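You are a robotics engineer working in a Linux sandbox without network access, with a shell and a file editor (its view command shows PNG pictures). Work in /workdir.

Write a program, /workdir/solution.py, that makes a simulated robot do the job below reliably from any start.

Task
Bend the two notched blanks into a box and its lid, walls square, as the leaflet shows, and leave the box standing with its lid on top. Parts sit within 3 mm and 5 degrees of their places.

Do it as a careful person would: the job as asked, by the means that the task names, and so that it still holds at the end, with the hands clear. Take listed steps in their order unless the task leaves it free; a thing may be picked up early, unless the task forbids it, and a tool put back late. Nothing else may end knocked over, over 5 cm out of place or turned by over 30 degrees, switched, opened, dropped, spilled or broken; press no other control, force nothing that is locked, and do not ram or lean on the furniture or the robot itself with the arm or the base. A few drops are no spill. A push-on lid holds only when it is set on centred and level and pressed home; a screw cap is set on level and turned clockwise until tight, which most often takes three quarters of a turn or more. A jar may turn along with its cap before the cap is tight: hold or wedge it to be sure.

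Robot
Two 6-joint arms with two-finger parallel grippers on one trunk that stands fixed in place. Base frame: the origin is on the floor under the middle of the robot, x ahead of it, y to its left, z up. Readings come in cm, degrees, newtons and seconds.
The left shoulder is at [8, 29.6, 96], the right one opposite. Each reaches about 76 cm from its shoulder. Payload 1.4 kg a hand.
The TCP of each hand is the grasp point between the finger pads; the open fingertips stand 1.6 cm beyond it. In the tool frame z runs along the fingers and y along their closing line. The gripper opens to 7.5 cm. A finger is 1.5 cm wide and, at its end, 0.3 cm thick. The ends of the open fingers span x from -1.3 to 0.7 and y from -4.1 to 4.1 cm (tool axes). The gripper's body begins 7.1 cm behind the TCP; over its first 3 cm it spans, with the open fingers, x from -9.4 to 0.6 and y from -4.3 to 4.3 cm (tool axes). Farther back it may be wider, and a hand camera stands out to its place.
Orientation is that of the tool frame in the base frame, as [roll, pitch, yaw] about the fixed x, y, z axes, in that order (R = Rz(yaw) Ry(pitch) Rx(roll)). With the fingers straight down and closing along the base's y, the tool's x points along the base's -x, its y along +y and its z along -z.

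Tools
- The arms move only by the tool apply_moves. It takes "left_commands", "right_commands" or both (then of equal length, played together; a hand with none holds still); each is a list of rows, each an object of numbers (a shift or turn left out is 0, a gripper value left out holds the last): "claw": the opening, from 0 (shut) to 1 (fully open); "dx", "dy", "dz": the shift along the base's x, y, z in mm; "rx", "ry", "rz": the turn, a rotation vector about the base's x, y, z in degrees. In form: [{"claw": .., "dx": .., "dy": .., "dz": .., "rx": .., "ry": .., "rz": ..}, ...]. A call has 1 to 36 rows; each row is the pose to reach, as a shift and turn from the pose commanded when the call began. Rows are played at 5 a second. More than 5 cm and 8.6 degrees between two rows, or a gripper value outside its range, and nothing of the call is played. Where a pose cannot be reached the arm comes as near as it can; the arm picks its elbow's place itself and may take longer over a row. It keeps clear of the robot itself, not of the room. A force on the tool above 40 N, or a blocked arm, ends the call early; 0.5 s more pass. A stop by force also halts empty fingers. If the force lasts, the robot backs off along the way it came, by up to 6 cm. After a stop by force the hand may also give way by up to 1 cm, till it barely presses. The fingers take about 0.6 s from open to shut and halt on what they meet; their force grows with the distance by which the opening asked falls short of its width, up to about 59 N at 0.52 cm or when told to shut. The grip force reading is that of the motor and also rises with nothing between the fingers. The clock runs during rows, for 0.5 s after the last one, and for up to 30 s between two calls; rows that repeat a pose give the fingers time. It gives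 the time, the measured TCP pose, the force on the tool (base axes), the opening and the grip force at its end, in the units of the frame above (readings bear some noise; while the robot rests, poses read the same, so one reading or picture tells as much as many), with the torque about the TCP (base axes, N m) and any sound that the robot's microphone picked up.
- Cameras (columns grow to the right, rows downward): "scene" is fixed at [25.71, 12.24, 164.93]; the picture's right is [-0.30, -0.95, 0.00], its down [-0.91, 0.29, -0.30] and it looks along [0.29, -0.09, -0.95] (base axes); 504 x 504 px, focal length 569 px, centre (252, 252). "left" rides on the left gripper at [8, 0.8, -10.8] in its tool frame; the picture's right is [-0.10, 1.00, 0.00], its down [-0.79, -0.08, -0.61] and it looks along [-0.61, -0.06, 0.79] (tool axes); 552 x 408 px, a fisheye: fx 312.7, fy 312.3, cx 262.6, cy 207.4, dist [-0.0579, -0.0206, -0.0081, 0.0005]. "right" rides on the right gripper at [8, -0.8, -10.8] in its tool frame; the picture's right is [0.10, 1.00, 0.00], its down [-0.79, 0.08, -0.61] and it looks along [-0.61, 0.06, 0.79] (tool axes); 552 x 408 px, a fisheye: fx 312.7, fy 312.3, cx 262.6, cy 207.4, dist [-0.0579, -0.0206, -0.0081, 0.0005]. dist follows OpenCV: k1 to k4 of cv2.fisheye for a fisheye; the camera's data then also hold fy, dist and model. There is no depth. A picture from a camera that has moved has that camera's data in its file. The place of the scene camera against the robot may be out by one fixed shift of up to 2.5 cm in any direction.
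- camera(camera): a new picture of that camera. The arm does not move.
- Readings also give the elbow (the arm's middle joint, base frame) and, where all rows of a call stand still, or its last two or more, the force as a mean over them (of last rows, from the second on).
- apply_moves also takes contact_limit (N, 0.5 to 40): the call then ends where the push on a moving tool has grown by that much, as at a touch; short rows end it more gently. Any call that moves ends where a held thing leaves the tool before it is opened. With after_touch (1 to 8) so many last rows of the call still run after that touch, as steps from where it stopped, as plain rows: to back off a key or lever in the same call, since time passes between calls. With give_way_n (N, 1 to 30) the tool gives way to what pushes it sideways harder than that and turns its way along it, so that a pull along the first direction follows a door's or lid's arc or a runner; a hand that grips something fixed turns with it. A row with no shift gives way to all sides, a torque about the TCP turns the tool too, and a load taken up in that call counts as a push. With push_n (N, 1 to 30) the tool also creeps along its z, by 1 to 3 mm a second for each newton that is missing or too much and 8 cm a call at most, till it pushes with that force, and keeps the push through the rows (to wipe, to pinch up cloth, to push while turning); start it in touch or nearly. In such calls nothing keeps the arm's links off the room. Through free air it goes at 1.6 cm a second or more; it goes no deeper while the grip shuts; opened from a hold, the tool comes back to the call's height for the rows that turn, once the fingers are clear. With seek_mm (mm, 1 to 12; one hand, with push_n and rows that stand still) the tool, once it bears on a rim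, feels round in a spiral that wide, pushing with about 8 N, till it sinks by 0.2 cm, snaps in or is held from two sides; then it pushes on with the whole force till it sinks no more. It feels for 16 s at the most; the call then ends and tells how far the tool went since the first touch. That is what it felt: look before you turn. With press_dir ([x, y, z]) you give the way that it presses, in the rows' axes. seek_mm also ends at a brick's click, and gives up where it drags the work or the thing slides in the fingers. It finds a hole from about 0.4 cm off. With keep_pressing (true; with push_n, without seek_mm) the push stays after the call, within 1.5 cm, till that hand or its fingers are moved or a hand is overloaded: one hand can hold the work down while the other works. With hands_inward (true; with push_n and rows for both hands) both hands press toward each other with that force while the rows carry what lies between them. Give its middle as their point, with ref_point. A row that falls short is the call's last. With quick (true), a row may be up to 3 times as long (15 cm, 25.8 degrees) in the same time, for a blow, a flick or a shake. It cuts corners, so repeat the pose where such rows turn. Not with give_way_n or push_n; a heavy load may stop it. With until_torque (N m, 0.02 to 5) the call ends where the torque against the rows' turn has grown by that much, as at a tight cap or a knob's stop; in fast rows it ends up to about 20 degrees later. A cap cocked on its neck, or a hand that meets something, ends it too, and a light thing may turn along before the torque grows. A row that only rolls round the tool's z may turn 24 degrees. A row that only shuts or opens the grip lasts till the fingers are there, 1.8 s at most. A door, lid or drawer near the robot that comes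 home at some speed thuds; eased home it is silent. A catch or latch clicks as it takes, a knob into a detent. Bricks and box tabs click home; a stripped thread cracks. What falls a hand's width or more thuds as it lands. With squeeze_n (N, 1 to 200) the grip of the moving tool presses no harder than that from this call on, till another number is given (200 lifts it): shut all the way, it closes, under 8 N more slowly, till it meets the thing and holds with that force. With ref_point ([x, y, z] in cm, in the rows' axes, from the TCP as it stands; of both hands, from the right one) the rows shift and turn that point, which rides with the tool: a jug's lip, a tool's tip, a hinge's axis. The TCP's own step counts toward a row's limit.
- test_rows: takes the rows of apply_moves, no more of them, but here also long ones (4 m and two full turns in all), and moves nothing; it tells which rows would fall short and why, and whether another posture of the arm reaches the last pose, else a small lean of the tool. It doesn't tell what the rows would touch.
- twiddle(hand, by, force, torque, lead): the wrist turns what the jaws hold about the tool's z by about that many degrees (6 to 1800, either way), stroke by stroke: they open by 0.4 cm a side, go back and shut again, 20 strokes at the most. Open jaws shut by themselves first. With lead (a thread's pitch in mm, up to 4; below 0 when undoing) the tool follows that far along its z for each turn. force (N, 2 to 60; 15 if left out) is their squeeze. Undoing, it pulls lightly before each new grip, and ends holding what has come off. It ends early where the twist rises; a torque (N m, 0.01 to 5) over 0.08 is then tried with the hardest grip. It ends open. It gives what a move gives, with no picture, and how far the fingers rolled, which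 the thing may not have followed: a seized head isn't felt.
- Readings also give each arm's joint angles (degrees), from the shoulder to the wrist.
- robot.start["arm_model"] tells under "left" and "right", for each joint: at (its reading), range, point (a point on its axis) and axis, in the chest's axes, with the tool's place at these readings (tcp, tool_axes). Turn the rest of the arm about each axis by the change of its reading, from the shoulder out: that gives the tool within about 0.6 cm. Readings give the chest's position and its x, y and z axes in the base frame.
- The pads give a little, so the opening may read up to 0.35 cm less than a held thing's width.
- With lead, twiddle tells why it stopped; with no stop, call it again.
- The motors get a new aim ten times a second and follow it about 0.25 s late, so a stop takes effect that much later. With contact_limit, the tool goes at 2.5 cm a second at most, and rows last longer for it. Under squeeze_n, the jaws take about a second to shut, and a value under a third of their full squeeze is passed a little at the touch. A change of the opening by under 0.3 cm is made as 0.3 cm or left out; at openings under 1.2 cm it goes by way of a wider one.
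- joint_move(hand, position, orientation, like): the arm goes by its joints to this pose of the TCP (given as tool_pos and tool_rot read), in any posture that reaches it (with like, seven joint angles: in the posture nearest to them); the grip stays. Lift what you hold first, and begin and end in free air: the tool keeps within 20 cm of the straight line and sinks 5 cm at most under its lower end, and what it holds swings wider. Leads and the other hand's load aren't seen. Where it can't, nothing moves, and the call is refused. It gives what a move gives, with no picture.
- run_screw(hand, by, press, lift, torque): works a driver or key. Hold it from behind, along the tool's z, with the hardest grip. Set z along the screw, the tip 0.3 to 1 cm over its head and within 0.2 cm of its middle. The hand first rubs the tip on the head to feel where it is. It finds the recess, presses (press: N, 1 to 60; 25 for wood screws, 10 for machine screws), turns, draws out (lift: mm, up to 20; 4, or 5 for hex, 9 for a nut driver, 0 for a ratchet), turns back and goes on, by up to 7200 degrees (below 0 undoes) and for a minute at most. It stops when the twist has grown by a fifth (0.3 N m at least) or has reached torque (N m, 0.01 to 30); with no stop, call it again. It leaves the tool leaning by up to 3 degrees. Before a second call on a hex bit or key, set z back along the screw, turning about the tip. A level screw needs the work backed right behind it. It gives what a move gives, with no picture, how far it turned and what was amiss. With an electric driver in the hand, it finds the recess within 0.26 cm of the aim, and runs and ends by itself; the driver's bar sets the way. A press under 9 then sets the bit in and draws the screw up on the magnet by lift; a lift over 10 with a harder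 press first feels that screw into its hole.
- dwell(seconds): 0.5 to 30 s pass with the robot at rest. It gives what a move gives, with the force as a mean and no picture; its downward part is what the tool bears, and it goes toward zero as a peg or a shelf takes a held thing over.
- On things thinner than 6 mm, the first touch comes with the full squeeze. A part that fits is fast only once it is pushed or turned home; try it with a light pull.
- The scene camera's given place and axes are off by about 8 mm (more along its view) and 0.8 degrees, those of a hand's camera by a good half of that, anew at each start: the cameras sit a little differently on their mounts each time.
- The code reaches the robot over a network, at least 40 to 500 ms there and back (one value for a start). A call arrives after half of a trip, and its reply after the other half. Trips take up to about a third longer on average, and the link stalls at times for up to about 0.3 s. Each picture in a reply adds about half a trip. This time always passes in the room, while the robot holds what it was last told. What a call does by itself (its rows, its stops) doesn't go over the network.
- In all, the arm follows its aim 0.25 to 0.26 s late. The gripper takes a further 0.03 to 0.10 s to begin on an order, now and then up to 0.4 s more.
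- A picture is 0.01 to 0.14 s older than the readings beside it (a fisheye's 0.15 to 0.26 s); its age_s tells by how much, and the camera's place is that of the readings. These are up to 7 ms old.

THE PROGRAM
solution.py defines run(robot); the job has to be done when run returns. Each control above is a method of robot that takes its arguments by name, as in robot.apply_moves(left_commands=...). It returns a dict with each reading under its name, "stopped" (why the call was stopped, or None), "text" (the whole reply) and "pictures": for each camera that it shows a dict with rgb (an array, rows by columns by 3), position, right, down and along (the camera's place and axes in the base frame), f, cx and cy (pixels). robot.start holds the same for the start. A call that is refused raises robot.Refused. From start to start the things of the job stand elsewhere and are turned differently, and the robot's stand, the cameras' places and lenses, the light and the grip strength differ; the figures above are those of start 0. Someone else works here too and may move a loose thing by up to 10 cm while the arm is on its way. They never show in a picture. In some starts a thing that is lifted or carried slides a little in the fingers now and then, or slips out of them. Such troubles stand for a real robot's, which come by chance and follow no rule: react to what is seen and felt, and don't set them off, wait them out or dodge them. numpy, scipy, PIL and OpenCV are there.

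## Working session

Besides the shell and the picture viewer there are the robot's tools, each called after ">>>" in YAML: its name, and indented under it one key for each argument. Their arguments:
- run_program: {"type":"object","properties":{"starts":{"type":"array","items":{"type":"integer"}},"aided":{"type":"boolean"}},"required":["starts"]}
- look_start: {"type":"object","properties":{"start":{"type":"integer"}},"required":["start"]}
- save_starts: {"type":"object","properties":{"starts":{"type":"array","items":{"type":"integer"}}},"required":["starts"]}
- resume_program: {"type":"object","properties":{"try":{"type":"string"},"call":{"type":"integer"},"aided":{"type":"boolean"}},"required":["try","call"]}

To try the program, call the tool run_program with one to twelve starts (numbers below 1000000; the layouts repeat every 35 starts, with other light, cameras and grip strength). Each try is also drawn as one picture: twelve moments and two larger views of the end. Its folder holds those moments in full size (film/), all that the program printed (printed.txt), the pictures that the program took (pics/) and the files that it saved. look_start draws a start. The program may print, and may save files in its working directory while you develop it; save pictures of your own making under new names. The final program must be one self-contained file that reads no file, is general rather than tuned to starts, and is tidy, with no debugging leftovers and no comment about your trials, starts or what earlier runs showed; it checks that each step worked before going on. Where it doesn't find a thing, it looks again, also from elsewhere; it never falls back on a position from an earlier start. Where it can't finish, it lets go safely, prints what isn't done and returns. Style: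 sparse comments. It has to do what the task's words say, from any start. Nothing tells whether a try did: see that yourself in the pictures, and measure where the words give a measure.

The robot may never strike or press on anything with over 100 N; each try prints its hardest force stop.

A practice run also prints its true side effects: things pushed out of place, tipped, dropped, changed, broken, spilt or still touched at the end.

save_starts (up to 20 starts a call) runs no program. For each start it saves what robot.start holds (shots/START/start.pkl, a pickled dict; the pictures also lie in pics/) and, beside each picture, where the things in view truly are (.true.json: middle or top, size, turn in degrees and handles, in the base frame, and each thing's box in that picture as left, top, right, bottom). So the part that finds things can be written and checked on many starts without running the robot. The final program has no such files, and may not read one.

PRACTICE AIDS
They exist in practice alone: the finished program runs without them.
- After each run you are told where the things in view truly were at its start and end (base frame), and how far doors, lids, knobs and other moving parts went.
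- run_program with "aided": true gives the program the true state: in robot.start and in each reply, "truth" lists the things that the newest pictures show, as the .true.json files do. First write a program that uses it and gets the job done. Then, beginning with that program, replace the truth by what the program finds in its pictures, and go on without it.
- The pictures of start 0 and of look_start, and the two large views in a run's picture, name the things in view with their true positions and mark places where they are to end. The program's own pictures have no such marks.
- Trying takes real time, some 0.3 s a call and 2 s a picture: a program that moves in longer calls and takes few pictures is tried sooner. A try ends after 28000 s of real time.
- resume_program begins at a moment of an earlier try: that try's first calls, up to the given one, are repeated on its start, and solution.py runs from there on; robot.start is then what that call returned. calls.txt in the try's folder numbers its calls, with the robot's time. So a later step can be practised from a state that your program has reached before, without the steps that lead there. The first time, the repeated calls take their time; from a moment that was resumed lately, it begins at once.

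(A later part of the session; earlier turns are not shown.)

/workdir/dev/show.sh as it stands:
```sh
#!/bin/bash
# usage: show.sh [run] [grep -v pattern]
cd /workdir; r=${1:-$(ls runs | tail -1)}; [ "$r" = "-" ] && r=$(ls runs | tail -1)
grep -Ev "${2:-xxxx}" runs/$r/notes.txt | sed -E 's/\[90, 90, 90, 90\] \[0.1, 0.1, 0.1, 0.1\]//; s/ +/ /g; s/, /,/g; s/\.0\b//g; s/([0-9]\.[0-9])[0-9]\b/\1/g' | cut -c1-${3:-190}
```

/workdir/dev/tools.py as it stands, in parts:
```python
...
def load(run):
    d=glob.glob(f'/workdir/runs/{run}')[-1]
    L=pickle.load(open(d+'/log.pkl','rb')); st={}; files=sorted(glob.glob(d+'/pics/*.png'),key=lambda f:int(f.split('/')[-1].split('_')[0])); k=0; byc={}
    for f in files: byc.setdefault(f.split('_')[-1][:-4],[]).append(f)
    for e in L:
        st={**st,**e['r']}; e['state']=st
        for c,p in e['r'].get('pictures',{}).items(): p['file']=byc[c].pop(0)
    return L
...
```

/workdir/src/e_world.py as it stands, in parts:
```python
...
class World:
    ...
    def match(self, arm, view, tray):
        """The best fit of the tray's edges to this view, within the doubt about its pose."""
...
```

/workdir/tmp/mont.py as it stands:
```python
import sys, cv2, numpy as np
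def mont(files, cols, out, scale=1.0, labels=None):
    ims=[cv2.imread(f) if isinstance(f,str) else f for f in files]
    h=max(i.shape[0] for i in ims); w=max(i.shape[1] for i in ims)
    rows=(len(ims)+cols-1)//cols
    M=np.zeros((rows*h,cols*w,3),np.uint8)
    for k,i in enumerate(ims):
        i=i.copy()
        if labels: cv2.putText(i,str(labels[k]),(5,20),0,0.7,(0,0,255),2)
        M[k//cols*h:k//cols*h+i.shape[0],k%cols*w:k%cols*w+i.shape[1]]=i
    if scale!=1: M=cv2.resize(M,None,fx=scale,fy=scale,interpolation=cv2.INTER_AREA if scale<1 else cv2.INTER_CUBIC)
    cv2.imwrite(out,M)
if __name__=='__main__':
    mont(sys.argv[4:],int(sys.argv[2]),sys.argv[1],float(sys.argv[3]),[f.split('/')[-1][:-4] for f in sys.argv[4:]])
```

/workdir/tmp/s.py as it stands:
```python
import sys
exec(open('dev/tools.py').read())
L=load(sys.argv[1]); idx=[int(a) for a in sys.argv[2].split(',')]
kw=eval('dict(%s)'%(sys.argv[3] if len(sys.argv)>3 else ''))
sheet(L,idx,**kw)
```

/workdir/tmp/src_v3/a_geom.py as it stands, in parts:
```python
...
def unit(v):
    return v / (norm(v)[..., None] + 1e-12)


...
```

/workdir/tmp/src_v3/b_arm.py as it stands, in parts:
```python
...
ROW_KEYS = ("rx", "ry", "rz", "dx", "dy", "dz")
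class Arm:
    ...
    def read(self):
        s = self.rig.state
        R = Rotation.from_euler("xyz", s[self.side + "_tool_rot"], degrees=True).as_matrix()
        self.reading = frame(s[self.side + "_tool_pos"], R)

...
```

```bash
cd /workdir; dev/show.sh 033_start8 "  see|cheapest|mount|baulk| at " 190 | cut -c1-190 | head -90
```

```text
[20] box [48.0 12.1 80.3] -12.8 [-0. 0. -0. 0.]
[20] plan box [3.1 3.6 4.5] 1 [-9.1,-3,-4,0.7,3,0] N 15/16 m 30 3 [11.3,-13.3,-4.9,0.3,2.8,0] N 16/17 m 30
[61] bent True [-0. 64. -0. 59.] [0.2 0. ] [-0.0 0. ]
[71] bear 1.8 [0.8 1.1 ] [ 1.4 -0.5 15.4] 
[72] squeezed 542 52.6 [ 0.4 0.1 12.2] 
[75] slew left box 1.5 -77.6 0.0 0.7
[83] grasp 546 20.7 [-0.4 0.2 -0.1] 
[87] slewed [-0.8 0.4 0.2 0.0 -0.2 -0.0] [ 0.3 -0.7 -0.6] 5.4 [48.4 14.2] 
[89] slewed [-0.0 -0.1 5.0 -0.0 -0.0 0.0] [-1.3 0.6 -0.3] 5.4 [48.3 14.2] 
[92] slewn [48.4 14.2 80.4] -83.3 
[92] plan box [ 2.6 2.8 12.3] 2 [-6.2,-1.4,82.3,0.5,2.9,0] N 7/7 m 30 0 [14.7,12.9,75.3,0.3,2.8,0] N 6/7 m 30
[135] home [13,12] [7,6] 
[136] home [13,12] [5,3] 
[137] home [13,12] [2,-1] 
[138] home [13,12] [-1,-1] 
[141] bent True [91. 90. 91. 90.] [ 0.1 -0. ] [0.0 0.1]
[151] formed box [89. 89.7 90.3 90.3] 
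[151] slew left box 0.0 70.9 -1.5 0.6
[161] grasp 543 20.9 [ 1.1 -0.9 1.7 ] 
[165] slewed [ 0.1 -0.2 -4.6 0.1 0.1 0.1] [-0.6 0.2 0.6 ] 5.4 [48.3 14.5] 
[169] slewed [ 0.0 0.0 -0.3 0.2 -0.1 0.0] [-0.1 0.7 0.3] 5.4 [47.8 12.9] 
[172] slewn [48.0 12.8 80.3] -17.5 
[172] lid [49.5 -6.9 78.8] -12.2 [-0. 0. -0. 0.]
[172] plan lid [6.5 5.5 3.4] 1 [-25.3,-3.5,4.9,0,1.8,4.5] N 22/29 m 30 3 [-1.1,-5.4,6.7,0.8,2.1,4.5] N 24/24 m 30
[223] bent True [0 60.8 0 56.4] [49.2 -8 79] -14 180 [49.3 -8 77.5] [-0. 57. -0. 69.] [0.0 0.3] [-0.0 0.0]
[231] bear 1.5 [1.0 0.5] [ 2.7 0.8 13.9] [0 60.8 0 56.4] [49.2 -7.9 79] -14 180 [49.3 -8 77.5]
[232] squeezed 589 53.0 [-1.4 -1.4 12.4] [0 88.6 0 88.7] [49.2 -8 79] -14 180 [49.3 -8 77.5]
[235] slew right lid -1.5 102.2 0.0 1.1
[244] grasp 594 20.9 [0.5 0.2 0.6] [0 88.7 0 88.7] [49.2 -8 79.1] -14 180 [49.3 -8 77.5]
[248] slewed [ 1.2 -0.5 -0.0 0.1 0.3 -0.0] [-0.5 0.4 0.0] 5.9 [49.2 -8.0] [0 88.8 0 88.9] [49 -9 79.1] -14 180 [49.1 -9 77.5]
[252] slewed [ 0.1 0.2 -4.1 -0.0 -0.1 0.2] [-1.6 -1.0 0.1] 5.9 [49.3 -8.0] [0 89.2 0 89.2] [49 -9.2 79.1] 83 179 [49.1 -9.3 77.5]
[255] slewn [49.4 -8.2 78.9] 84.7 [0 89.2 0 89.2] [49.1 -9.2 79] 83 180 [49.1 -9.3 77.5]
[255] plan lid [3.3 3.3 3.8] 0 [-15.4,4.5,-76.3,0.3,1.7,-0.8] N 11/12 m 18 2 [-6.5,16.7,-92.9,0.7,1.7,-0.8] N 12/12 m 30
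[299] home [19,18] [9,6] [90.7 89.2 90.1 89.2] [49.1 -9.2 79] 83 180 [49.1 -9.3 77.5]
[300] home [19,18] [4,3] [92.1 89.2 90.3 89.2] [49.1 -9.2 79.1] 83 180 [49.1 -9.3 77.5]
[301] home [19,18] [2,1] [92.2 89.2 90.3 89.2] [49.1 -9.2 79.1] 83 180 [49.1 -9.3 77.5]
[302] home [19,18] [-1,-3] [92.2 89.2 90.4 89.2] [49.1 -9.2 79.1] 83 180 [49.1 -9.3 77.5]
[305] bent True [91.8 89.2 86.5 89.2] [49 -9.3 79.8] 83 174 [49.1 -9.3 77.5] [91. 88. 91. 90.] [0.0 0.0] [ 0. -0.3]
[331] TROUBLE not found: lid [90.1 90.6 91.1 91] [48.2 11.9 80.5] -20 180 [48.2 11.8 78.2] | [91.8 89.2 86.5 89.2] [49.1 -8.7 80.1] 84 171 [49.2 -8.3 77.5]
[345] box [47.9 12.6 80.0] -18.7 [90. 90. 90. 90.]
[345] lid [ 64.3 -17.7 75.9] 88.7 [90. 85. 90. 33.]
[345] TROUBLE no clear way to bend the walls of the lid [90.1 90.6 91.1 91] [48.2 11.9 80.5] -20 180 [48.2 11.8 78.2] | [91.8 89.2 86.5 89.2] [49.1 -8.7 80.1] 84 171 [49.2 -8.3 77.5]
[371] TROUBLE not found: lid [90.1 90.6 91.1 91] [48.2 11.9 80.5] -20 180 [48.2 11.8 78.2] | [91.8 89.2 86.5 89.2] [49.1 -8.7 80.1] 84 171 [49.2 -8.3 77.5]
[397] TROUBLE not found: lid [90.1 90.6 91.1 91] [48.2 11.9 80.5] -20 180 [48.2 11.8 78.2] | [91.8 89.2 86.5 89.2] [49.1 -8.7 80.1] 84 171 [49.2 -8.3 77.5]
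[419] box [47.9 12.5 79.7] -18.4 [90. 90. 90. 90.]
[419] lid [51.1 -9.5 78.0] 72.7 [-6. 78. 82. 31.]
[419] plan lid [6. 7.4 4.7] 1 [-22.9,4.9,178.8,0.3,1.8,0] N 26/29 m 30 3 [3.4,-50,-55,0.1,1.8,0] N 26/30 m 30
[433] TROUBLE lost sight of the lid [90.1 90.6 91.1 91] [48.2 11.9 80.5] -20 180 - | [91.8 89.2 86.5 89.2] [49.1 -9.1 80] 84 171 [49.2 -8.3 77.5]
[461] TROUBLE not found: lid [90.1 90.6 91.1 91] [48.2 11.9 80.5] -20 180 [48.2 11.8 78.2] | [91.8 89.2 86.5 89.2] [49.1 -9.1 80.1] 84 171 [49.2 -8.3 77.5]
[487] TROUBLE not found: lid [90.1 90.6 91.1 91] [48.2 11.9 80.5] -20 180 [48.2 11.8 78.2] | [91.8 89.2 86.5 89.2] [49.1 -9.1 80.1] 84 171 [49.2 -8.3 77.5]
[509] box [47.7 12.5 79.4] -18.5 [90. 91. 90. 90.]
[509] lid [ 64.2 -18.0 75.5] 89.2 [-3. 92. 92. 33.]
[509] TROUBLE no clear way to bend the walls of the lid [90.1 90.6 91.1 91] [48.2 11.9 80.5] -20 180 [48.2 11.8 78.2] | [91.8 89.2 86.5 89.2] [49.1 -9.1 80.1] 84 171 [49.2 -8.3 77.5]
[531] box [47.7 12.4 79.5] -18.7 [90. 91. 90. 90.]
[531] lid [ 65.4 -18.8 75.2] 87.9 [13. 92. 51. 33.]
[531] TROUBLE no clear way to bend the walls of the lid [90.1 90.6 91.1 91] [48.2 11.9 80.5] -20 180 [48.2 11.8 78.2] | [91.8 89.2 86.5 89.2] [49.1 -9.1 80.1] 84 171 [49.2 -8.3 77.5]
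[553] box [47.7 12.4 79.5 ] -18.7 [90. 91. 90. 90.]
[553] lid [ 65.3 -18.6 75.2] 89.0 [ 8. 92. 27. 33.]
[553] TROUBLE no clear way to bend the walls of the lid [90.1 90.6 91.1 91] [48.2 11.9 80.5] -20 180 [48.2 11.8 78.2] | [91.8 89.2 86.5 89.2] [49.1 -9.1 80.1] 84 171 [49.2 -8.3 77.5]
```

```bash
cd /workdir; dev/show.sh 033_start9 "  see|cheapest|mount|baulk| at " 170 | awk -F'[][]' '$2>=140' | head -60
```

```text
[147] grasp 542 24.1 [-1.2 -0.0 1.3] 
[151] slewed [-0.6 -0.1 4.9 0.0 -0.4 0.2] [-1.2 0.9 2.3 ] 5.3 [47.3 21.8] 
[155] slewed [-0.3 -0.5 -0.0 -0.1 -0.3 0.1] [ 0.9 -0.0 1.9] 5.3 [48.2 20.2] 
[158] slewn [48.4 20.3 80.2] 32.1 
[158] lid [51.8 -2.3 79.0] 11.5 [ 0. 0. -0. -0.]
[158] plan lid [5.5 6.4 3.4] 1 [-19.8,-4.6,0.7,0.5,1.8,0] N 26/30 m 30 3 [0.7,-22.3,-21.6,0.1,1.8,0] N 25/29 m 28
[208] bent True [0 75.6 0 62.9] [52.1 -1.4 79] 12 180 [52 -1.5 77.5] [ 0. 67. -0. 62.] [-0.1 0. ] [ 0. -0.]
[218] bear 1.6 [0.6 0.8] [-0.2 -0.3 1.0] [0 75.6 0 62.9] [52.1 -1.4 79.2] 12 178 [52 -1.5 77.5]
[219] squeezed 586 50.0 [-0.1 -0.0 1.2] [0 91 0 89.8] [52.1 -1.5 79.1] 12 180 [52 -1.5 77.5]
[222] slew right lid 4.5 68.5 0.0 1.8
[230] grasp 589 24.6 [-0.6 -0.6 1.0] [0 91 0 89.8] [52.1 -1.4 79.1] 12 180 [52 -1.5 77.5]
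[234] slewed [-0.2 -0.1 0.5 0.0 -0.0 0.1 ] [-0.2 -1.1 1.9] 5.8 [50.9 2.1] [0 91.1 0 89.9] [51.2 2.8 79.1] 13 180 [51.2 2.7 77.5]
[236] slewed [ 0.5 0.1 -3.7 0.0 -0.3 0.2] [-1.4 -1.1 0.0] 5.8 [51.3 2.0] [0 91.1 0 90] [51.5 3 79.1] 77 179 [51.4 2.9 77.5]
[239] slewn [51.5 2.4 78.7 ] 76.1 
[239] plan lid [ 3.5 3.5 12.2] 0 [-18,5.5,-67.1,0.2,1.7,1.6] N 11/12 m 16 2 [-2.6,-15.1,-99.5,0.2,1.7,1.6] N 9/12 m 24
[288] home [18,18] [7,4] [92.1 91 90.3 90] [51.4 2.9 79] 77 180 [51.4 2.9 77.5]
[289] home [18,18] [4,1] [92.3 91 90.3 90] [51.4 2.9 79] 77 180 [51.4 2.9 77.5]
[290] home [18,18] [1,0] [91.5 91 90.3 90] [51.4 2.9 79.1] 77 180 [51.4 2.9 77.5]
[291] home [18,18] [-1,-3] [91.4 91 90.3 90] [51.4 2.9 79.1] 77 180 [51.4 2.9 77.5]
[294] bent True [89.3 91 90.1 90] [51.4 2.9 81] 78 178 [51.4 2.9 77.5] [91. 90. 91. 90.] [ 0.3 -0.2] [-0.0 -0.2]
[320] TROUBLE not found: lid [91.2 90.6 90 91] [48.3 21.3 80.5] 33 180 [48.3 21.3 78.2] | [89.2 91 90 -] [47.1 0.9 79.4] 97 149 -
[346] TROUBLE not found: lid [91.2 90.6 90 91] [48.3 21.3 80.5] 33 180 [48.3 21.3 78.2] | [89.2 91 90 -] [47.1 0.9 79.4] 97 149 -
[372] TROUBLE not found: lid [91.2 90.6 90 91] [48.3 21.3 80.5] 33 180 [48.3 21.3 78.2] | [89.2 91 90 -] [47.1 0.9 79.4] 97 149 -
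[398] TROUBLE not found: lid [91.2 90.6 90 91] [48.3 21.3 80.5] 33 180 [48.3 21.3 78.2] | [89.2 91 90 -] [47.1 0.9 79.4] 97 149 -
[424] TROUBLE not found: lid [91.2 90.6 90 91] [48.3 21.3 80.5] 33 180 [48.3 21.3 78.2] | [89.2 91 90 -] [47.1 0.9 79.4] 97 149 -
[450] TROUBLE not found: lid [91.2 90.6 90 91] [48.3 21.3 80.5] 33 180 [48.3 21.3 78.2] | [89.2 91 90 -] [47.1 0.9 79.4] 97 149 -
[472] box [48.3 20.4 80.1] 31.5 [90. 90. 88. 89.]
[472] lid [48.5 0.2 79.0] 96.3 [35. 70. 92. 34.]
[472] plan lid [8. 6.1 4. ] 3 [-10,38.3,-151.2,0.2,1.9,0] N 24/27 m 20 1 [-12.8,-29.4,21.8,0.4,1.7,0] N 27/31 m 30
[482] TROUBLE lost sight of the lid [91.2 90.6 90 91] [48.3 21.3 80.5] 33 180 [48.3 21.3 78.2] | [89.2 91 90 90] [47.1 0.9 79.4] 97 149 [51.4 2.9 77.5]
[510] TROUBLE not found: lid [91.2 90.6 90 91] [48.3 21.3 80.5] 33 180 [48.3 21.3 78.2] | [89.2 91 90 -] [47.1 0.9 79.4] 97 149 -
[532] box [48.3 20.4 80.1] 31.5 [90. 90. 88. 89.]
[532] lid [48.3 0.1 79.0] 95.7 [36. 70. 91. 34.]
[532] plan lid [8.3 6.3 3.8] 3 [-0.2,36.4,-162.6,0,1.8,2.2] N 25/29 m 18 1 [-7.7,-22.9,38.9,0.4,1.8,2.2] N 26/29 m 30
[542] TROUBLE lost sight of the lid [91.2 90.6 90 91] [48.3 21.3 80.5] 33 180 [48.3 21.3 78.2] | [89.2 91 90 90] [47.1 0.9 79.4] 97 149 [51.4 2.9 77.5]
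[570] TROUBLE not found: lid [91.2 90.6 90 91] [48.3 21.3 80.5] 33 180 [48.3 21.3 78.2] | [89.2 91 90 -] [47.1 0.9 79.4] 97 149 -
```

```bash
cd /workdir; cat > tmp/u4.py <<'E'
exec(open('dev/tools.py').read())
L=load(sys.argv[1])
for i in range(int(sys.argv[2]),int(sys.argv[3])+1):
    e=L[i]; s=e['state']
    if e['name']=='camera': continue
    print(i,e['name'],s['time_s'],[ (np.array(s[h+'_tool_pos']),np.array(s[h+'_tool_rot']).round(),np.array(s[h+'_force']).round()) for h in('left','right')], e['r'].get('stopped'))
e=L[int(sys.argv[4])]
for h in('left','right'):
    print(np.array([[r[k] for k in ROW_KEYS] for r in e['kw'][h+'_commands']]).round(1)[::2])
E
python3 tmp/u4.py 033_start9 286 297 294 | sed 's/array//g'; python3 tmp/s.py 033_start9 292,293 "k=2,cols=2,scale=.8"; ls runs/033_start9/film
```

```text
288 apply_moves 442.2 [(([51.6 , 10.69, 78.54]), ([-148.,    4., -166.]), ([ 0., 11.,  3.])), (([47.87, -4.15, 79.74]), ([144.,  -6., 158.]), ([ -2., -15.,   1.]))] None
289 apply_moves 443.6 [(([51.55, 10.57, 78.53]), ([-148.,    4., -166.]), ([ 1., 15.,  2.])), (([47.89, -4.12, 79.81]), ([144.,  -5., 158.]), ([ -4., -16.,  -1.]))] None
290 apply_moves 445.0 [(([51.48, 10.39, 78.54]), ([-148.,    3., -166.]), ([ 5., 16.,  3.])), (([47.88, -4.  , 79.86]), ([143.,  -5., 158.]), ([ -3., -19.,  -1.]))] None
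291 apply_moves 446.5 [(([51.47, 10.34, 78.56]), ([-148.,    3., -166.]), ([ 4., 18.,  2.])), (([47.88, -3.99, 79.87]), ([143.,  -5., 158.]), ([ -6., -20.,  -2.]))] None
294 apply_moves 451.4 [(([51.92, 11.54, 80.17]), ([-147.,    3., -166.]), ([ 3., -6., -2.])), (([47.94, -5.13, 81.6 ]), ([142.,  -5., 158.]), ([ 1.,  5., -1.]))] None
295 apply_moves 455.7 [(([29.51, 36.17, 95.26]), ([-179.,   12., -179.]), ([2., 0., 1.])), (([47.48, -6.01, 81.15]), ([144.,  -5., 158.]), ([3., 0., 0.]))] None
296 apply_moves 460.0 [(([29.49, 36.17, 95.25]), ([-179.,   12., -179.]), ([ 1., -0.,  1.])), (([ 30.58, -34.98,  95.19]), ([178.,  15., 178.]), ([ 2., -0.,  1.]))] None
297 apply_moves 462.9 [(([34.81, 21.59, 93.33]), ([-180.,   11., -179.]), ([1., 0., 1.])), (([ 30.57, -34.98,  95.19]), ([178.,  15., 178.]), ([ 2., -0.,  1.]))] None
[[  3.6  -1.4   0.6   5.2  11.8  -6.9]
 [ 10.8  -4.3   1.9  15.7  35.5 -20.7]
 [ 14.4  -5.7   2.5  21.9  51.6 -27.5]
 [ 14.4  -5.7   2.5  23.8  60.4 -27.5]
 [ 14.4  -5.7   2.5  24.8  64.8 -27.5]
 [ 14.4  -5.7   2.5  24.8  64.8 -27.5]
 [ 14.4  -5.7   2.5  24.6  64.1 -23.6]
 [ 14.4  -5.7   2.5  24.2  62.6 -15.9]
 [ 14.4  -5.7   2.5  24.   61.9 -12.1]]
[[ -3.9   1.8  -0.6  -6.2 -12.  -12. ]
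 [-11.7   5.4  -1.7 -18.5 -35.9 -35.9]
 [-15.7   7.1  -2.2 -25.7 -52.3 -47.8]
 [-15.7   7.1  -2.3 -27.6 -61.1 -47.5]
 [-15.7   7.1  -2.3 -28.6 -65.6 -47.4]
 [-15.7   7.1  -2.3 -28.6 -65.6 -47.4]
 [-15.7   7.1  -2.3 -28.5 -64.8 -43.6]
 [-15.7   7.1  -2.3 -28.3 -63.4 -36. ]
 [-15.7   7.1  -2.3 -28.2 -62.7 -32.1]]
00_0s.png
01_45s.png
02_82s.png
03_117s.png
04_172s.png
05_249s.png
06_392s.png
07_542s.png
08_705s.png
09_836s.png
10_983s.png
11_1100s.png
```

View /workdir/tmp/m.png

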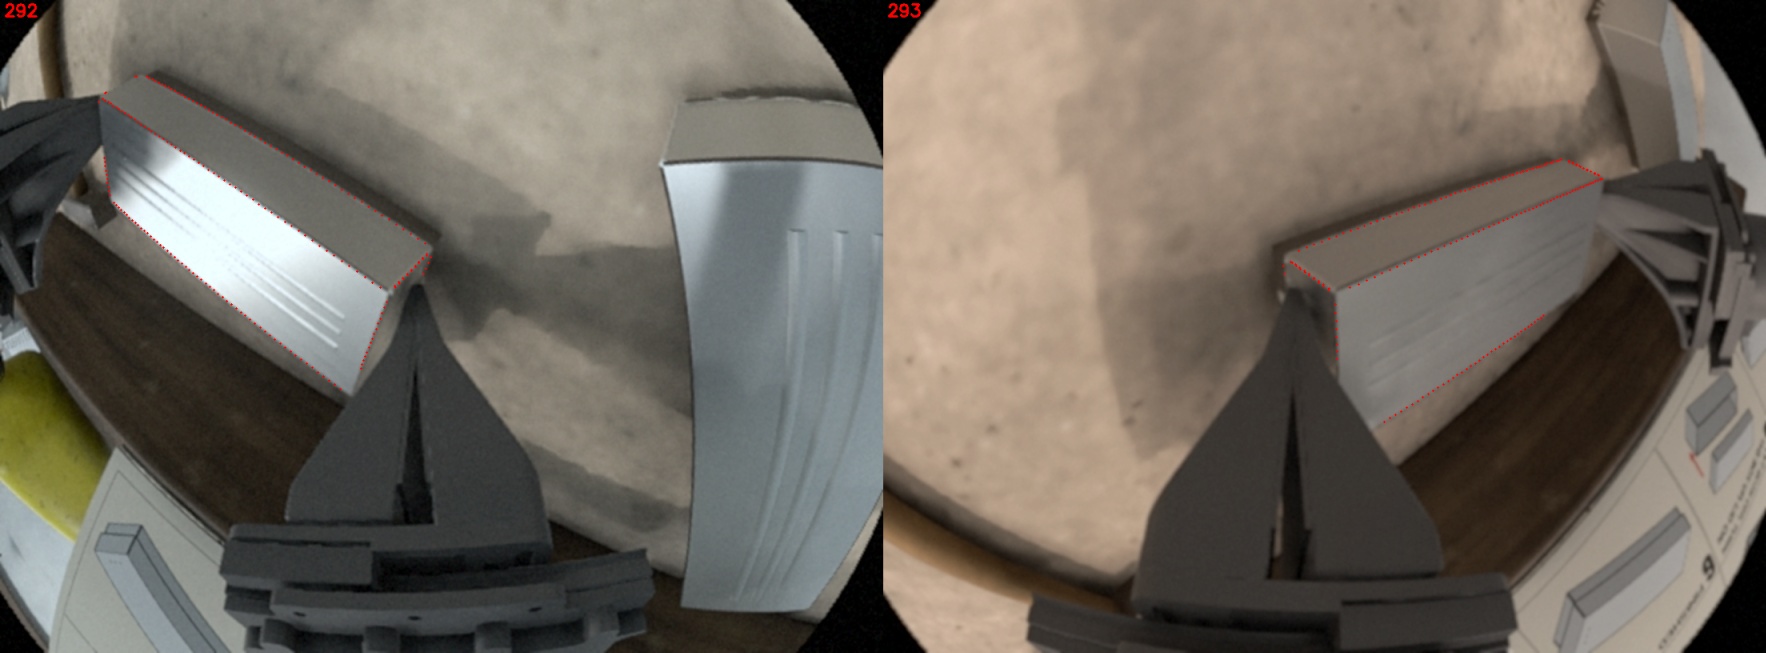

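```bash
cd /workdir; cat > tmp/u5.py <<'E'
exec(open('dev/tools.py').read())
import re
for run in sys.argv[1:]:
    L=load(run); N=open(glob.glob(f'runs/{run}')[0]+'/notes.txt').read().split('\n')
    for n in N:
        m=re.match(r'\[(\d+)\]   bent',n)
        if not m: continue
        i=int(m[1]); j=max(k for k in range(i) if L[k]['name']=='apply_moves'); out=[]
        for h in('left','right'):
            a,b,c=(L[k]['state'] for k in(j,i,i+1))
            F=np.array(a[h+'_force']); d=-unit(F*(1,1,0))*-1
            p=[np.array(s[h+'_tool_pos']) for s in(a,b,c)]
            out.append(f"F {F@d:.0f} -> {np.array(b[h+'_force'])@d:.1f} moved {(p[1]-p[0])@d:.2f} z {(p[1]-p[0])[2]:.2f}"+(f" then {(p[2]-p[1])@d:.2f} F {np.array(c[h+'_force'])@d:.1f}" if h=='right' else ''))
        print(run,i,' | '.join(out),n[12:75])
E
python3 tmp/u5.py 032_start1 033_start8 033_start6 033_start9 033_start3
```

```text
032_start1 56 F 14 -> 0.6 moved 0.80 z 2.87 | F 14 -> 0.0 moved 1.09 z 2.82 then 39.69 F -0.7 True  [-0. 64. -0. 60.] [0. 0.] [-0.04  0.  ]
032_start1 135 F 13 -> -0.3 moved 1.13 z 2.29 | F 12 -> -0.2 moved 1.36 z 2.25 then -0.00 F -0.3  True  [91. 89. 91. 96.] [ 0.05 -0.1 ] [ 0.04 -0.54]
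032_start1 212 F 23 -> -0.3 moved 1.69 z 0.99 | F 27 -> 1.1 moved 1.70 z 1.70 then 0.01 F -0.7  True [0.0 73.2 0.0 62.6] [51.6 -11.9 79.0] 29.0 180 [51.5 -12.
032_start1 296 F 20 -> -3.7 moved 1.02 z 1.21 | F 21 -> -0.1 moved 1.33 z 1.27 then -0.01 F -0.8  True [91.5 89.2 87.4 91.8] [51.9 -12.7 79.6] 83.0 175 [51.9 -1
033_start8 61 F 14 -> 2.3 moved 1.58 z 2.99 | F 12 -> -1.9 moved 1.93 z 2.72 then 43.58 F -0.0 True  [-0. 64. -0. 59.] [0.26 0.  ] [-0.08  0.  ]
033_start8 141 F 14 -> -0.4 moved 1.80 z 2.15 | F 15 -> -0.7 moved 2.17 z 1.93 then 0.00 F -0.6  True  [91. 90. 91. 90.] [ 0.13 -0.  ] [0.04 0.17]
033_start8 223 F 29 -> -0.2 moved 2.18 z 1.83 | F 18 -> -0.4 moved 1.79 z 1.73 then -0.01 F 0.6  True [0.0 60.8 0.0 56.4] [49.2 -8.0 79.0] -14.0 180 [49.3 -8.0
033_start8 305 F 21 -> -4.6 moved 1.24 z 1.30 | F 20 -> -0.5 moved 2.14 z 0.94 then -0.01 F 0.4  True [91.8 89.2 86.5 89.2] [49.0 -9.3 79.8] 83.0 174 [49.1 -9.
033_start6 56 F 16 -> 0.4 moved 1.78 z 2.74 | F 15 -> -0.1 moved 2.14 z 2.61 then 38.35 F 0.3 True [0.0 66.7 0.0 56.4] [42.4 7.9 80.4] -15.0 180 [42.4 8.0 78
033_start6 133 F 12 -> 0.1 moved 1.92 z 1.94 | F 14 -> -0.9 moved 2.13 z 1.90 then -0.02 F -0.2  True [90.6 89.9 91.0 91.3] [45.3 12.7 80.5] -74.0 180 [45.3 12
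033_start6 217 F 25 -> 0.1 moved 2.69 z 1.18 | F 32 -> -0.0 moved 2.05 z 1.79 then -0.00 F -0.3  True [0.0 74.4 0.0 71.1] [48.3 -4.7 79.0] -13.0 180 [48.3 -4.7
033_start6 306 F 22 -> 0.3 moved 2.41 z 0.42 | F 23 -> 1.5 moved 2.59 z 1.06 then -0.01 F 1.9  True [88.0 87.2 91.6 94.0] [45.8 -8.8 79.1] -66.0 178 [45.8 -8
033_start9 55 F 15 -> 0.5 moved 1.63 z 2.95 | F 12 -> -0.2 moved 1.67 z 2.98 then 44.00 F 1.3 True  [ 0. 62. -0. 59.] [0. 0.] [ 0.36 -0.11]
033_start9 127 F 13 -> 1.3 moved 1.78 z 2.21 | F 18 -> -0.6 moved 2.39 z 1.64 then -0.03 F -0.4  True  [91. 90. 91. 90.] [ 0.17 -0.01] [0.1  0.05]
033_start9 208 F 26 -> -0.1 moved 1.94 z 1.74 | F 27 -> -0.4 moved 2.64 z 1.78 then -0.01 F -0.3  True [0.0 75.6 0.0 62.9] [52.1 -1.4 79.0] 12.0 180 [52.0 -1.5 
033_start9 294 F 19 -> -5.4 moved 1.26 z 1.61 | F 21 -> -5.5 moved 1.07 z 1.73 then 0.98 F -1.2  True [89.3 91.0 90.1 90.0] [51.4 2.9 81.0] 78.0 178 [51.4 2.9 
033_start3 56 F 13 -> 1.2 moved 1.80 z 3.01 | F 15 -> 0.2 moved 1.93 z 2.51 then 53.78 F -0.4 True  [-0. 60. -0. 65.] [0. 0.] [0.06 0.09]
033_start3 128 F 13 -> 0.3 moved 1.91 z 2.18 | F 14 -> 0.7 moved 2.26 z 1.73 then -0.02 F 0.8  True  [91. 89. 91. 90.] [ 0.16 -0.01] [ 0.07 -0.04]
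033_start3 177 F 1 -> 0.0 moved -0.59 z 3.01 | F 1 -> -0.2 moved -0.43 z 2.85 then 0.02 F -0.3  False [0.0 0.1 0.0 0.0] [46.8 0.2 79.0] -37.0 180 [46.6 0.0 77
033_start3 201 F 6 -> 0.1 moved 0.66 z 3.20 | F 2 -> -0.7 moved 1.02 z 2.78 then -0.00 F -0.5  False [0.0 0.5 0.0 0.1] [46.8 0.2 79.0] -37.0 180 [46.6 0.0 77
033_start3 220 F 2 -> -0.9 moved 0.97 z 2.78 | F 1 -> 0.4 moved 0.40 z 3.01 then -0.06 F -1.3  False [0.0 0.6 0.0 0.2] [47.0 0.4 79.1] -36.0 180 [46.6 0.0 77
033_start3 265 F 16 -> 0.3 moved 1.43 z 2.82 | F 16 -> -0.2 moved 1.49 z 2.22 then -0.01 F -0.6  False [0.0 35.5 0.0 44.2] [46.6 0.0 79.0] -38.0 180 - [-0. 36.
033_start3 283 F 10 -> 0.3 moved 1.45 z 2.57 | F 9 -> -0.8 moved 1.40 z 2.20 then -0.01 F 0.8  False [0.0 35.6 0.0 44.2] [46.6 0.0 79.0] -38.0 180 - [-0. 40.
033_start3 297 F 12 -> -0.0 moved 1.52 z 2.57 | F 10 -> 0.7 moved 1.42 z 2.23 then -0.01 F -0.9  False [0.0 35.7 0.0 44.2] [46.6 -0.1 79.1] -38.0 180 - [-0. 41
033_start3 346 F 26 -> 0.6 moved 2.53 z 1.81 | F 30 -> 0.2 moved 1.61 z 2.21 then 0.00 F -0.4  False  [-0. 64.  0. 51.] [0. 0.] [1.   0.39]
033_start3 362 F 15 -> 1.3 moved 2.14 z 1.83 | F 13 -> 0.1 moved 1.57 z 2.11 then 34.16 F 0.5  True [0.0 68.3 0.0 55.9] [46.5 0.0 79.0] -38.0 180 [46.6 0.0 7
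033_start3 440 F 21 -> -5.1 moved 1.30 z 1.54 | F 21 -> -5.0 moved 1.17 z 1.58 then 1.03 F -0.9  True [89.7 89.1 89.5 89.1] [46.8 0.3 81.0] -86.0 179 [46.8 0.3
```

```bash
cd /workdir; dev/show.sh 033_start3 "  see|cheapest|mount|baulk| at " 190 | awk -F'[][]' '$2>=140' | head -80; dev/show.sh 033_start6 "  see|cheapest|mount|baulk| at " 170 | awk -F'[][]' '$2>=165 && $2<400' | head -50
```

```text
[146] grasp 542 21.5 [-0.1 -0.1 1.1] 
[150] slewed [ 0.0 -0.6 -5.1 0.3 0.0 0.0] [ 3.9 -2.0 4.0] 5.4 [45.2 23.9] 
[154] slewed [ 0.7 -0.4 -0.4 0.3 0.2 0.0] [-0.8 0.0 0.8] 5.4 [44.8 22.8] 
[157] slewn [45.2 22.8 80.7] -21.6 
[157] lid [46.3 1.6 79.5 ] -36.1 [-0. 0. -0. 0.]
[157] plan lid [6. 5.7 4.5] 1 [-8.9,-24,32.2,0.4,1.8,0] N 26/29 m 30 3 [11.2,12.7,25.6,0.6,2.1,0] N 22/29 m 30
[177] bent False [0 0.1 0 0] [46.8 0.2 79] -37 180 [46.6 0 77.5] [-0. 17. 0. 21.] [-0.0 -0.0] [-0.3 0.2 ]
[201] bent False [0 0.5 0 0.1] [46.8 0.2 79] -37 180 [46.6 0 77.5] [-0. 19. 0. 0.] [-0.0 -0.0] [-0.5 0.3]
[220] bent False [0 0.6 0 0.2] [47 0.4 79.1] -36 180 [46.6 0 77.5] [-0. 36. 0. 8.] [-0.1 -0.0] [-0.6 0.4]
[220] plan lid [6. 5.9 3. ] 1 [-7.7,-19.6,50.2,0.3,1.7,0] N 27/30 m 30 3 [18.4,3.3,-8.2,0.5,1.9,0] N 22/30 m 30
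[265] bent False [0 35.5 0 44.2] [46.6 0 79] -38 180 - [-0. 36. 0. 57.] [0. 0.] [0.3 0.0]
[283] bent False [0 35.6 0 44.2] [46.6 0 79] -38 180 - [-0. 40. 0. 58.] [-0.0 0. ] [0.5 0.3]
[297] bent False [0 35.7 0 44.2] [46.6 -0.1 79.1] -38 180 - [-0. 41. 0. 58.] [-0.0 0. ] [0.6 0.4]
[297] TROUBLE the walls of the lid did not bend [90.4 91.3 90.8 90.3] [46.3 21.4 80.5] -24 180 [46.3 21.4 78.2] | [0 35.7 0 44.2] [46.6 -0.1 79.1] -38 180 -
[309] box [45.3 23.0 80.3] -21.8 [90. 90. 91. 90.]
[309] lid [46.3 1.5 79.1] -36.0 [-0. 36. 0. 46.]
[309] plan lid [6.2 5.2 3.4] 1 [-18.1,-18.5,29.7,0.1,1.8,0] N 26/30 m 30 3 [0.6,5.5,-14.5,0.6,1.9,0] N 27/26 m 30
[346] bent False [-0. 64. 0. 51.] [0. 0.] [1. 0.3]
[362] bent True [0 68.3 0 55.9] [46.5 0 79] -38 180 [46.6 0 77.5] [-0. 64. 0. 57.] [ 0.1 -0.1] [0.5 0.1]
[370] bear 1.4 [0.6 0.9] [ 1.5 -1.3 11.9] [0 68.3 0 55.9] [46.6 0.1 79] -38 180 -
[371] squeezed 589 53.7 [ 2.6 -2.0 11.0] [0 88.8 0 88.9] [46.6 0.1 79] -38 180 -
[374] slew left lid 0.0 -53.7 0.0 0.2
[382] grasp 592 21.3 [ 0.7 -0.8 1.1] [0 88.9 0 88.9] [46.6 0.1 79.1] -38 180 -
[385] slewed [-0.1 0.3 4.0 -0.0 0.2 0.1] [ 3.6 -2.1 3.6] 5.9 [46.5 1.6] [0 89.1 0 89.1] [46.8 0.3 79.1] -86 180 -
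[388] slewn [46.5 1.7 79.0] -84.3 
[388] plan lid [3.4 3. 6.8] 2 [-2.4,0.2,80.9,0.4,1.8,-0.8] N 13/12 m 16 0 [-4.2,9.4,101.9,0.3,1.9,-0.8] N 9/11 m 16
[433] home [18,21] [8,8] [82.9 89.1 81.1 89.1] [46.8 0.3 79.1] -86 180 [46.8 0.3 77.5]
[434] home [18,21] [7,5] [89.9 89.1 92.1 89.1] [46.8 0.3 79.2] -86 179 [46.8 0.3 77.5]
[435] home [18,21] [3,3] [90 89.1 92.5 89.1] [46.9 0.3 79.2] -86 179 [46.8 0.3 77.5]
[436] home [18,21] [2,0] [89.9 89.1 91.4 89.1] [46.9 0.3 79.2] -86 179 [46.8 0.3 77.5]
[437] home [18,21] [-3,-1] [89.9 89.1 91.3 89.1] [46.9 0.3 79.2] -86 179 [46.8 0.3 77.5]
[440] bent True [89.7 89.1 89.5 89.1] [46.8 0.3 81] -86 179 [46.8 0.3 77.5] [91. 90. 91. 89.] [ 0. -0.1] [0.0 0. ]
[462] formed lid [90.7 91.3 90.5 88.7] [88.7 89.1 89.5 89.1] [50.9 -3.9 79.4] -117 150 [46.8 0.3 77.5]
[462] slew left lid 0.0 47.6 0.0 0.2
[474] grasp 567 22.6 [-1.9 1.3 0.0] [88.7 89.4 89.5 89] [59 -0.8 76] -79 0 [46.8 0.3 77.5]
[478] slewed [ 0.1 -2.0 -4.3 0.3 -0.2 -0.3] [ 0.1 0.4 -0.6] 5.6 [46.3 1.3] [88.7 89.4 89.5 89] [59 -0.8 76] -79 0 [46.7 -0.1 77.5]
[481] slewn [46.4 0.9 78.7] -41.9 [88.7 89.4 89.5 89] [59 -0.8 76] -79 0 [46.7 -0.1 77.5]
[481] lid on? -5.0 0.0 [88.7 89.4 89.5 89] [59 -0.8 76] -79 0 [46.7 -0.1 77.5]
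[490] grasp 542 14.7 [-0.5 0.0 -0.0] [90.4 91.3 90.8 90.3] [46.3 21.4 80.5] -24 180 [46.3 21.4 78.2]
[492] picked -0.2 [-1.7 1.0 -5.3] [90.3 91.2 90.5 90.3] [45 22 85.1] -24 162 [46.3 21.4 78.2]
[494] picked -1.1 [-0.7 0.5 -5.4] [90.4 91.2 90.4 90.3] [43.5 22.6 86.4] -24 147 [46.3 21.4 78.2]
[496] picked 1.3 [-0.1 0.2 -1.3] [90.4 91.2 90.3 90.2] [42.6 23.1 88.9] -24 134 [46.3 21.4 78.2]
[497] turn left [36.7 -8.7 94.5] [40. -6. 75.7] 135.0
[509] grasp 538 13.1 [ 0.1 -0.2 -0.0] [90.4 91.8 90.3 90.8] [36.7 -9.3 93] 98 52 [46.3 21.4 78.2]
[524] landed [-1.7 -1.4 5.9] [-0.1 -0. -0.3 0. -0.0 -0.4] [90.4 92.3 90.3 91.6] [39.6 -7 76.1] 132 1 -
[527] set down [39.9 -6.0 75.2 ] 133.9 [90.4 92.3 90.3 91.6] [39.7 -6.9 76] 132 0 -
[537] grasp 569 16.5 [ 0.2 -0.2 0.8 ] [88.7 89.4 89.5 89] [59 -0.8 76] -79 0 [46.7 -0.1 77.5]
[538] STOPPED stopped in row 13 (left hand): the held thing left the tool; the commanded pose is now the measured one
[577] TROUBLE the lid slipped in the left hand [90.4 92.3 90.3 91.6] [39.7 -6.9 76] 132 0 [46.3 21.4 78.2] | [- 89.4 89.5 89] [59 -0.8 76] -79 0 [46.6 0 77.5]
[595] box [39.4 -5.5 75.6] 133.8 [90. 92. 90. 91.]
[595] lid [58.2 1.0 78.2] -77.7 [91. 90. 90. 90.]
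[595] lid on? -0.9 1.9 [88.7 89.4 89.5 89] [59 -0.8 76] -79 0 [46.6 0 77.5]
[595] TROUBLE no clear way to reach the lid [90.4 92.3 90.3 91.6] [39.7 -6.9 76] 132 0 [46.3 21.4 78.2] | [88.7 89.4 89.5 89] [59 -0.8 76] -79 0 [46.6 0 77.5]
[605] box [39.4 -5.5 75.7] 133.5 [90. 92. 90. 91.]
[605] lid [58.5 1.3 77.9] -77.8 [91. 90. 90. 89.]
[605] lid on? -1.4 1.9 [88.7 89.4 89.5 89] [59 -0.8 76] -79 0 [46.6 0 77.5]
[605] TROUBLE no clear way to reach the lid [90.4 92.3 90.3 91.6] [39.7 -6.9 76] 132 0 [46.3 21.4 78.2] | [88.7 89.4 89.5 89] [59 -0.8 76] -79 0 [46.6 0 77.5]
[615] box [39.3 -5.5 75.7] 133.6 [90. 92. 90. 91.]
[615] lid [58.5 1.2 77.8] -77.7 [91. 90. 89. 89.]
[615] lid on? -1.4 1.9 [88.7 89.4 89.5 89] [59 -0.8 76] -79 0 [46.6 0 77.5]
[615] TROUBLE no clear way to reach the lid [90.4 92.3 90.3 91.6] [39.7 -6.9 76] 132 0 [46.3 21.4 78.2] | [88.7 89.4 89.5 89] [59 -0.8 76] -79 0 [46.6 0 77.5]
[625] box [39.4 -5.4 75.7] 133.7 [90. 92. 90. 91.]
[625] lid [58.6 1.3 77.8] -77.8 [91. 90. 89. 89.]
[625] lid on? -1.5 1.9 [88.7 89.4 89.5 89] [59 -0.8 76] -79 0 [46.6 0 77.5]
[625] TROUBLE no clear way to reach the lid [90.4 92.3 90.3 91.6] [39.7 -6.9 76] 132 0 [46.3 21.4 78.2] | [88.7 89.4 89.5 89] [59 -0.8 76] -79 0 [46.6 0 77.5]
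[635] box [39.4 -5.4 75.7] 133.8 [90. 92. 90. 91.]
[635] lid [58.6 1.3 77.8] -77.5 [91. 90. 89. 89.]
[635] lid on? -1.5 1.8 [88.7 89.4 89.5 89] [59 -0.8 76] -79 0 [46.6 0 77.5]
[635] TROUBLE no clear way to reach the lid [90.4 92.3 90.3 91.6] [39.7 -6.9 76] 132 0 [46.3 21.4 78.2] | [88.7 89.4 89.5 89] [59 -0.8 76] -79 0 [46.6 0 77.5]
[645] box [39.3 -5.4 75.7] 133.4 [91. 92. 90. 91.]
[645] lid [58.6 1.3 77.8] -77.5 [90. 90. 89. 88.]
[645] lid on? -1.5 1.8 [88.7 89.4 89.5 89] [59 -0.8 76] -79 0 [46.6 0 77.5]
[645] TROUBLE no clear way to reach the lid [90.4 92.3 90.3 91.6] [39.7 -6.9 76] 132 0 [46.3 21.4 78.2] | [88.7 89.4 89.5 89] [59 -0.8 76] -79 0 [46.6 0 77.5]
[655] box [39.3 -5.4 75.8 ] 133.4 [91. 92. 90. 91.]
[655] lid [58.6 1.4 77.8 ] -77.6 [90. 90. 89. 88.]
[655] lid on? -1.5 1.8 [88.7 89.4 89.5 89] [59 -0.8 76] -79 0 [46.6 0 77.5]
[655] TROUBLE no clear way to reach the lid [90.4 92.3 90.3 91.6] [39.7 -6.9 76] 132 0 [46.3 21.4 78.2] | [88.7 89.4 89.5 89] [59 -0.8 76] -79 0 [46.6 0 77.5]
[665] box [39.4 -5.4 75.7] 133.7 [91. 92. 90. 91.]
[665] lid [58.6 1.3 77.8 ] -77.6 [90. 90. 89. 88.]
[665] lid on? -1.6 1.8 [88.7 89.4 89.5 89] [59 -0.8 76] -79 0 [46.6 0 77.5]
[217] bent True [0 74.4 0 71.1] [48.3 -4.7 79] -13 180 [48.3 -4.7 77.5] [-0. 73. -0. 63.] [-0.0 0. ] [0.0 0. ]
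[227] bear 1.9 [0.6 0.9] [-0.0 0.1 0.7] [0 74.4 0 71.1] [48.3 -4.7 79] -13 180 [48.3 -4.7 77.5]
[228] squeezed 582 53.2 [1.8 1.1 1.7] [0 87.1 0 94.7] [48.3 -4.7 79.2] -12 178 [48.3 -4.7 77.5]
[231] slew right lid -4.5 -58.2 -1.5 2.1
[240] grasp 588 20.2 [0.7 0.1 1.5] [0 87.2 0 94.7] [48.3 -4.7 79.2] -12 177 [48.3 -4.7 77.5]
[242] slewed [ 0.4 -0.2 -0.3 0.1 0.2 -0.0] [-2.7 -1.4 -0.7] 5.8 [46.8 -8.6] [0 87.2 0 94.7] [47.5 -8.9 79.2] -12 177 [47.4 -8.8 77.5]
[244] slewed [-0.6 -0.0 4.1 -0.0 -0.0 0.2] [2.6 1.4 2.0] 5.8 [46.7 -8.6] [0 87.2 0 94.7] [47.3 -8.9 79.3] -66 177 [47.3 -8.9 77.5]
[248] slewed [ 0.9 0.1 -0.1 -0.0 0.5 -0.0] [0.9 0.7 1.4] 5.8 [45.9 -9.0] [0 87.3 0 94.7] [46.2 -9.4 79.2] -66 177 [46.3 -9.4 77.5]
[251] slewn [45.8 -9.3 78.9] -65.5 [0 87.3 0 94.7] [46.2 -9.4 79.2] -66 177 [46.3 -9.4 77.5]
[251] plan lid [3.7 3.5 9.5] 2 [26.5,0.7,94.7,0.4,1.7,0] N 12/12 m 28 0 [33.8,11.9,74.8,0.3,1.7,0] N 11/12 m 30
[301] home [20,21] [5,7] [85.2 87.3 91.8 94] [46.2 -9.4 79.2] -66 178 [46.2 -9.4 77.5]
[302] home [20,21] [-3,2] [90.3 87.3 91.8 94] [46.2 -9.4 79.2] -67 177 [46.2 -9.4 77.5]
[303] home [20,21] [-2,-1] [90.3 87.3 91.8 94] [46.2 -9.4 79.2] -67 177 [46.2 -9.4 77.5]
[306] bent True [88 87.2 91.6 94] [45.8 -8.8 79.1] -66 178 [45.8 -8.8 77.5] [91. 90. 91. 92.] [ 0.0 -0.7] [ 0.1 -0.6]
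[316] formed lid [89.7 88.7 90.3 92. ] [88 87.2 91.6 94] [45.8 -8.8 79.1] -66 178 [45.8 -8.8 77.5]
[316] slew right lid 1.5 54.0 3.0 0.8
[325] grasp 590 20.5 [-2.4 -1.1 0.7] [88 87.3 91.6 94] [45.8 -8.8 79.2] -66 178 [45.8 -8.8 77.5]
[329] slewed [ 0.0 -0.1 0.0 -0.0 0.0 0.1] [-0.8 -0.5 -0.0] 5.9 [46.6 -8.0] [88 87.5 91.6 94] [47.4 -8.1 79.2] -66 178 [47.4 -8.1 77.5]
[333] slewed [ 0.1 -0.5 -4.3 0.1 0.1 0.1] [1.1 0.1 1.8] 5.9 [46.7 -7.9] [88 87.6 91.6 94] [47.2 -8.5 79.2] -17 177 [47.3 -8.5 77.5]
[337] slewed [-0.2 -0.3 0.6 0.0 -0.2 0.1] [4.2 1.5 4.6] 5.8 [47.4 -5.2] [88 87.7 91.6 94] [48.1 -5.7 79.2] -17 177 [48.1 -5.7 77.5]
[340] slewn [47.5 -5.3 78.9] -16.1 [88 87.7 91.6 94] [48.1 -5.7 79.1] -17 178 [48.1 -5.7 77.5]
[340] lid on? -5.0 0.3 [88 87.7 91.6 94] [48.1 -5.7 79.1] -17 178 [48.1 -5.7 77.5]
[348] grasp 541 15.1 [-1.5 0.5 0.4] [90.4 90.2 90.8 91.4] [43.2 10 80.6] -23 179 [43.2 10 78.2]
[350] picked 0.6 [ 0.5 -0.2 -1.5] [90.4 90.1 90.8 91.4] [43.6 10 86.5] -23 164 [43.2 10 78.2]
[352] picked 2.0 [-2.6 1.3 -0.7] [90.4 90.2 90.8 91.5] [44.5 9.5 88] -23 164 [43.2 10 78.2]
[353] turn left [33.3 21.3 87.4] [32. -2. 75.9] -90.0
[364] grasp 538 13.6 [ 0.3 -0.1 1.1] [90.4 90.7 90.8 92] [34.2 21.1 87.5] -52 79 [43.2 10 78.2]
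[366] travel left 11.3 0 1.0
[379] landed [1.7 1.5 6.4] [ 0.3 0.4 0.0 -0.2 -0.0 -0.3] [90.4 91.3 90.8 92.5] [32.9 -2.5 76.1] -91 2 [43.2 10 78.2]
[382] set down [31.8 -1.8 75.4] -90.2 [90.4 91.3 90.8 92.5] [32.9 -2.5 76] -91 0 [43.2 10 78.2]
[391] grasp 590 14.9 [0.5 0.3 0.7] [88 87.7 91.6 94] [48.1 -5.7 79.1] -17 178 [48.1 -5.7 77.5]
[393] picked 2.0 [-0.6 -0.1 -1.4] [88 87.8 91.6 94] [48 -5.7 83.5] -17 178 [48.1 -5.7 77.5]
[397] over [True] 0.2 ] [39.8 -3.4 85.7] 87. ] [32.9 -2.5 76] -91
```

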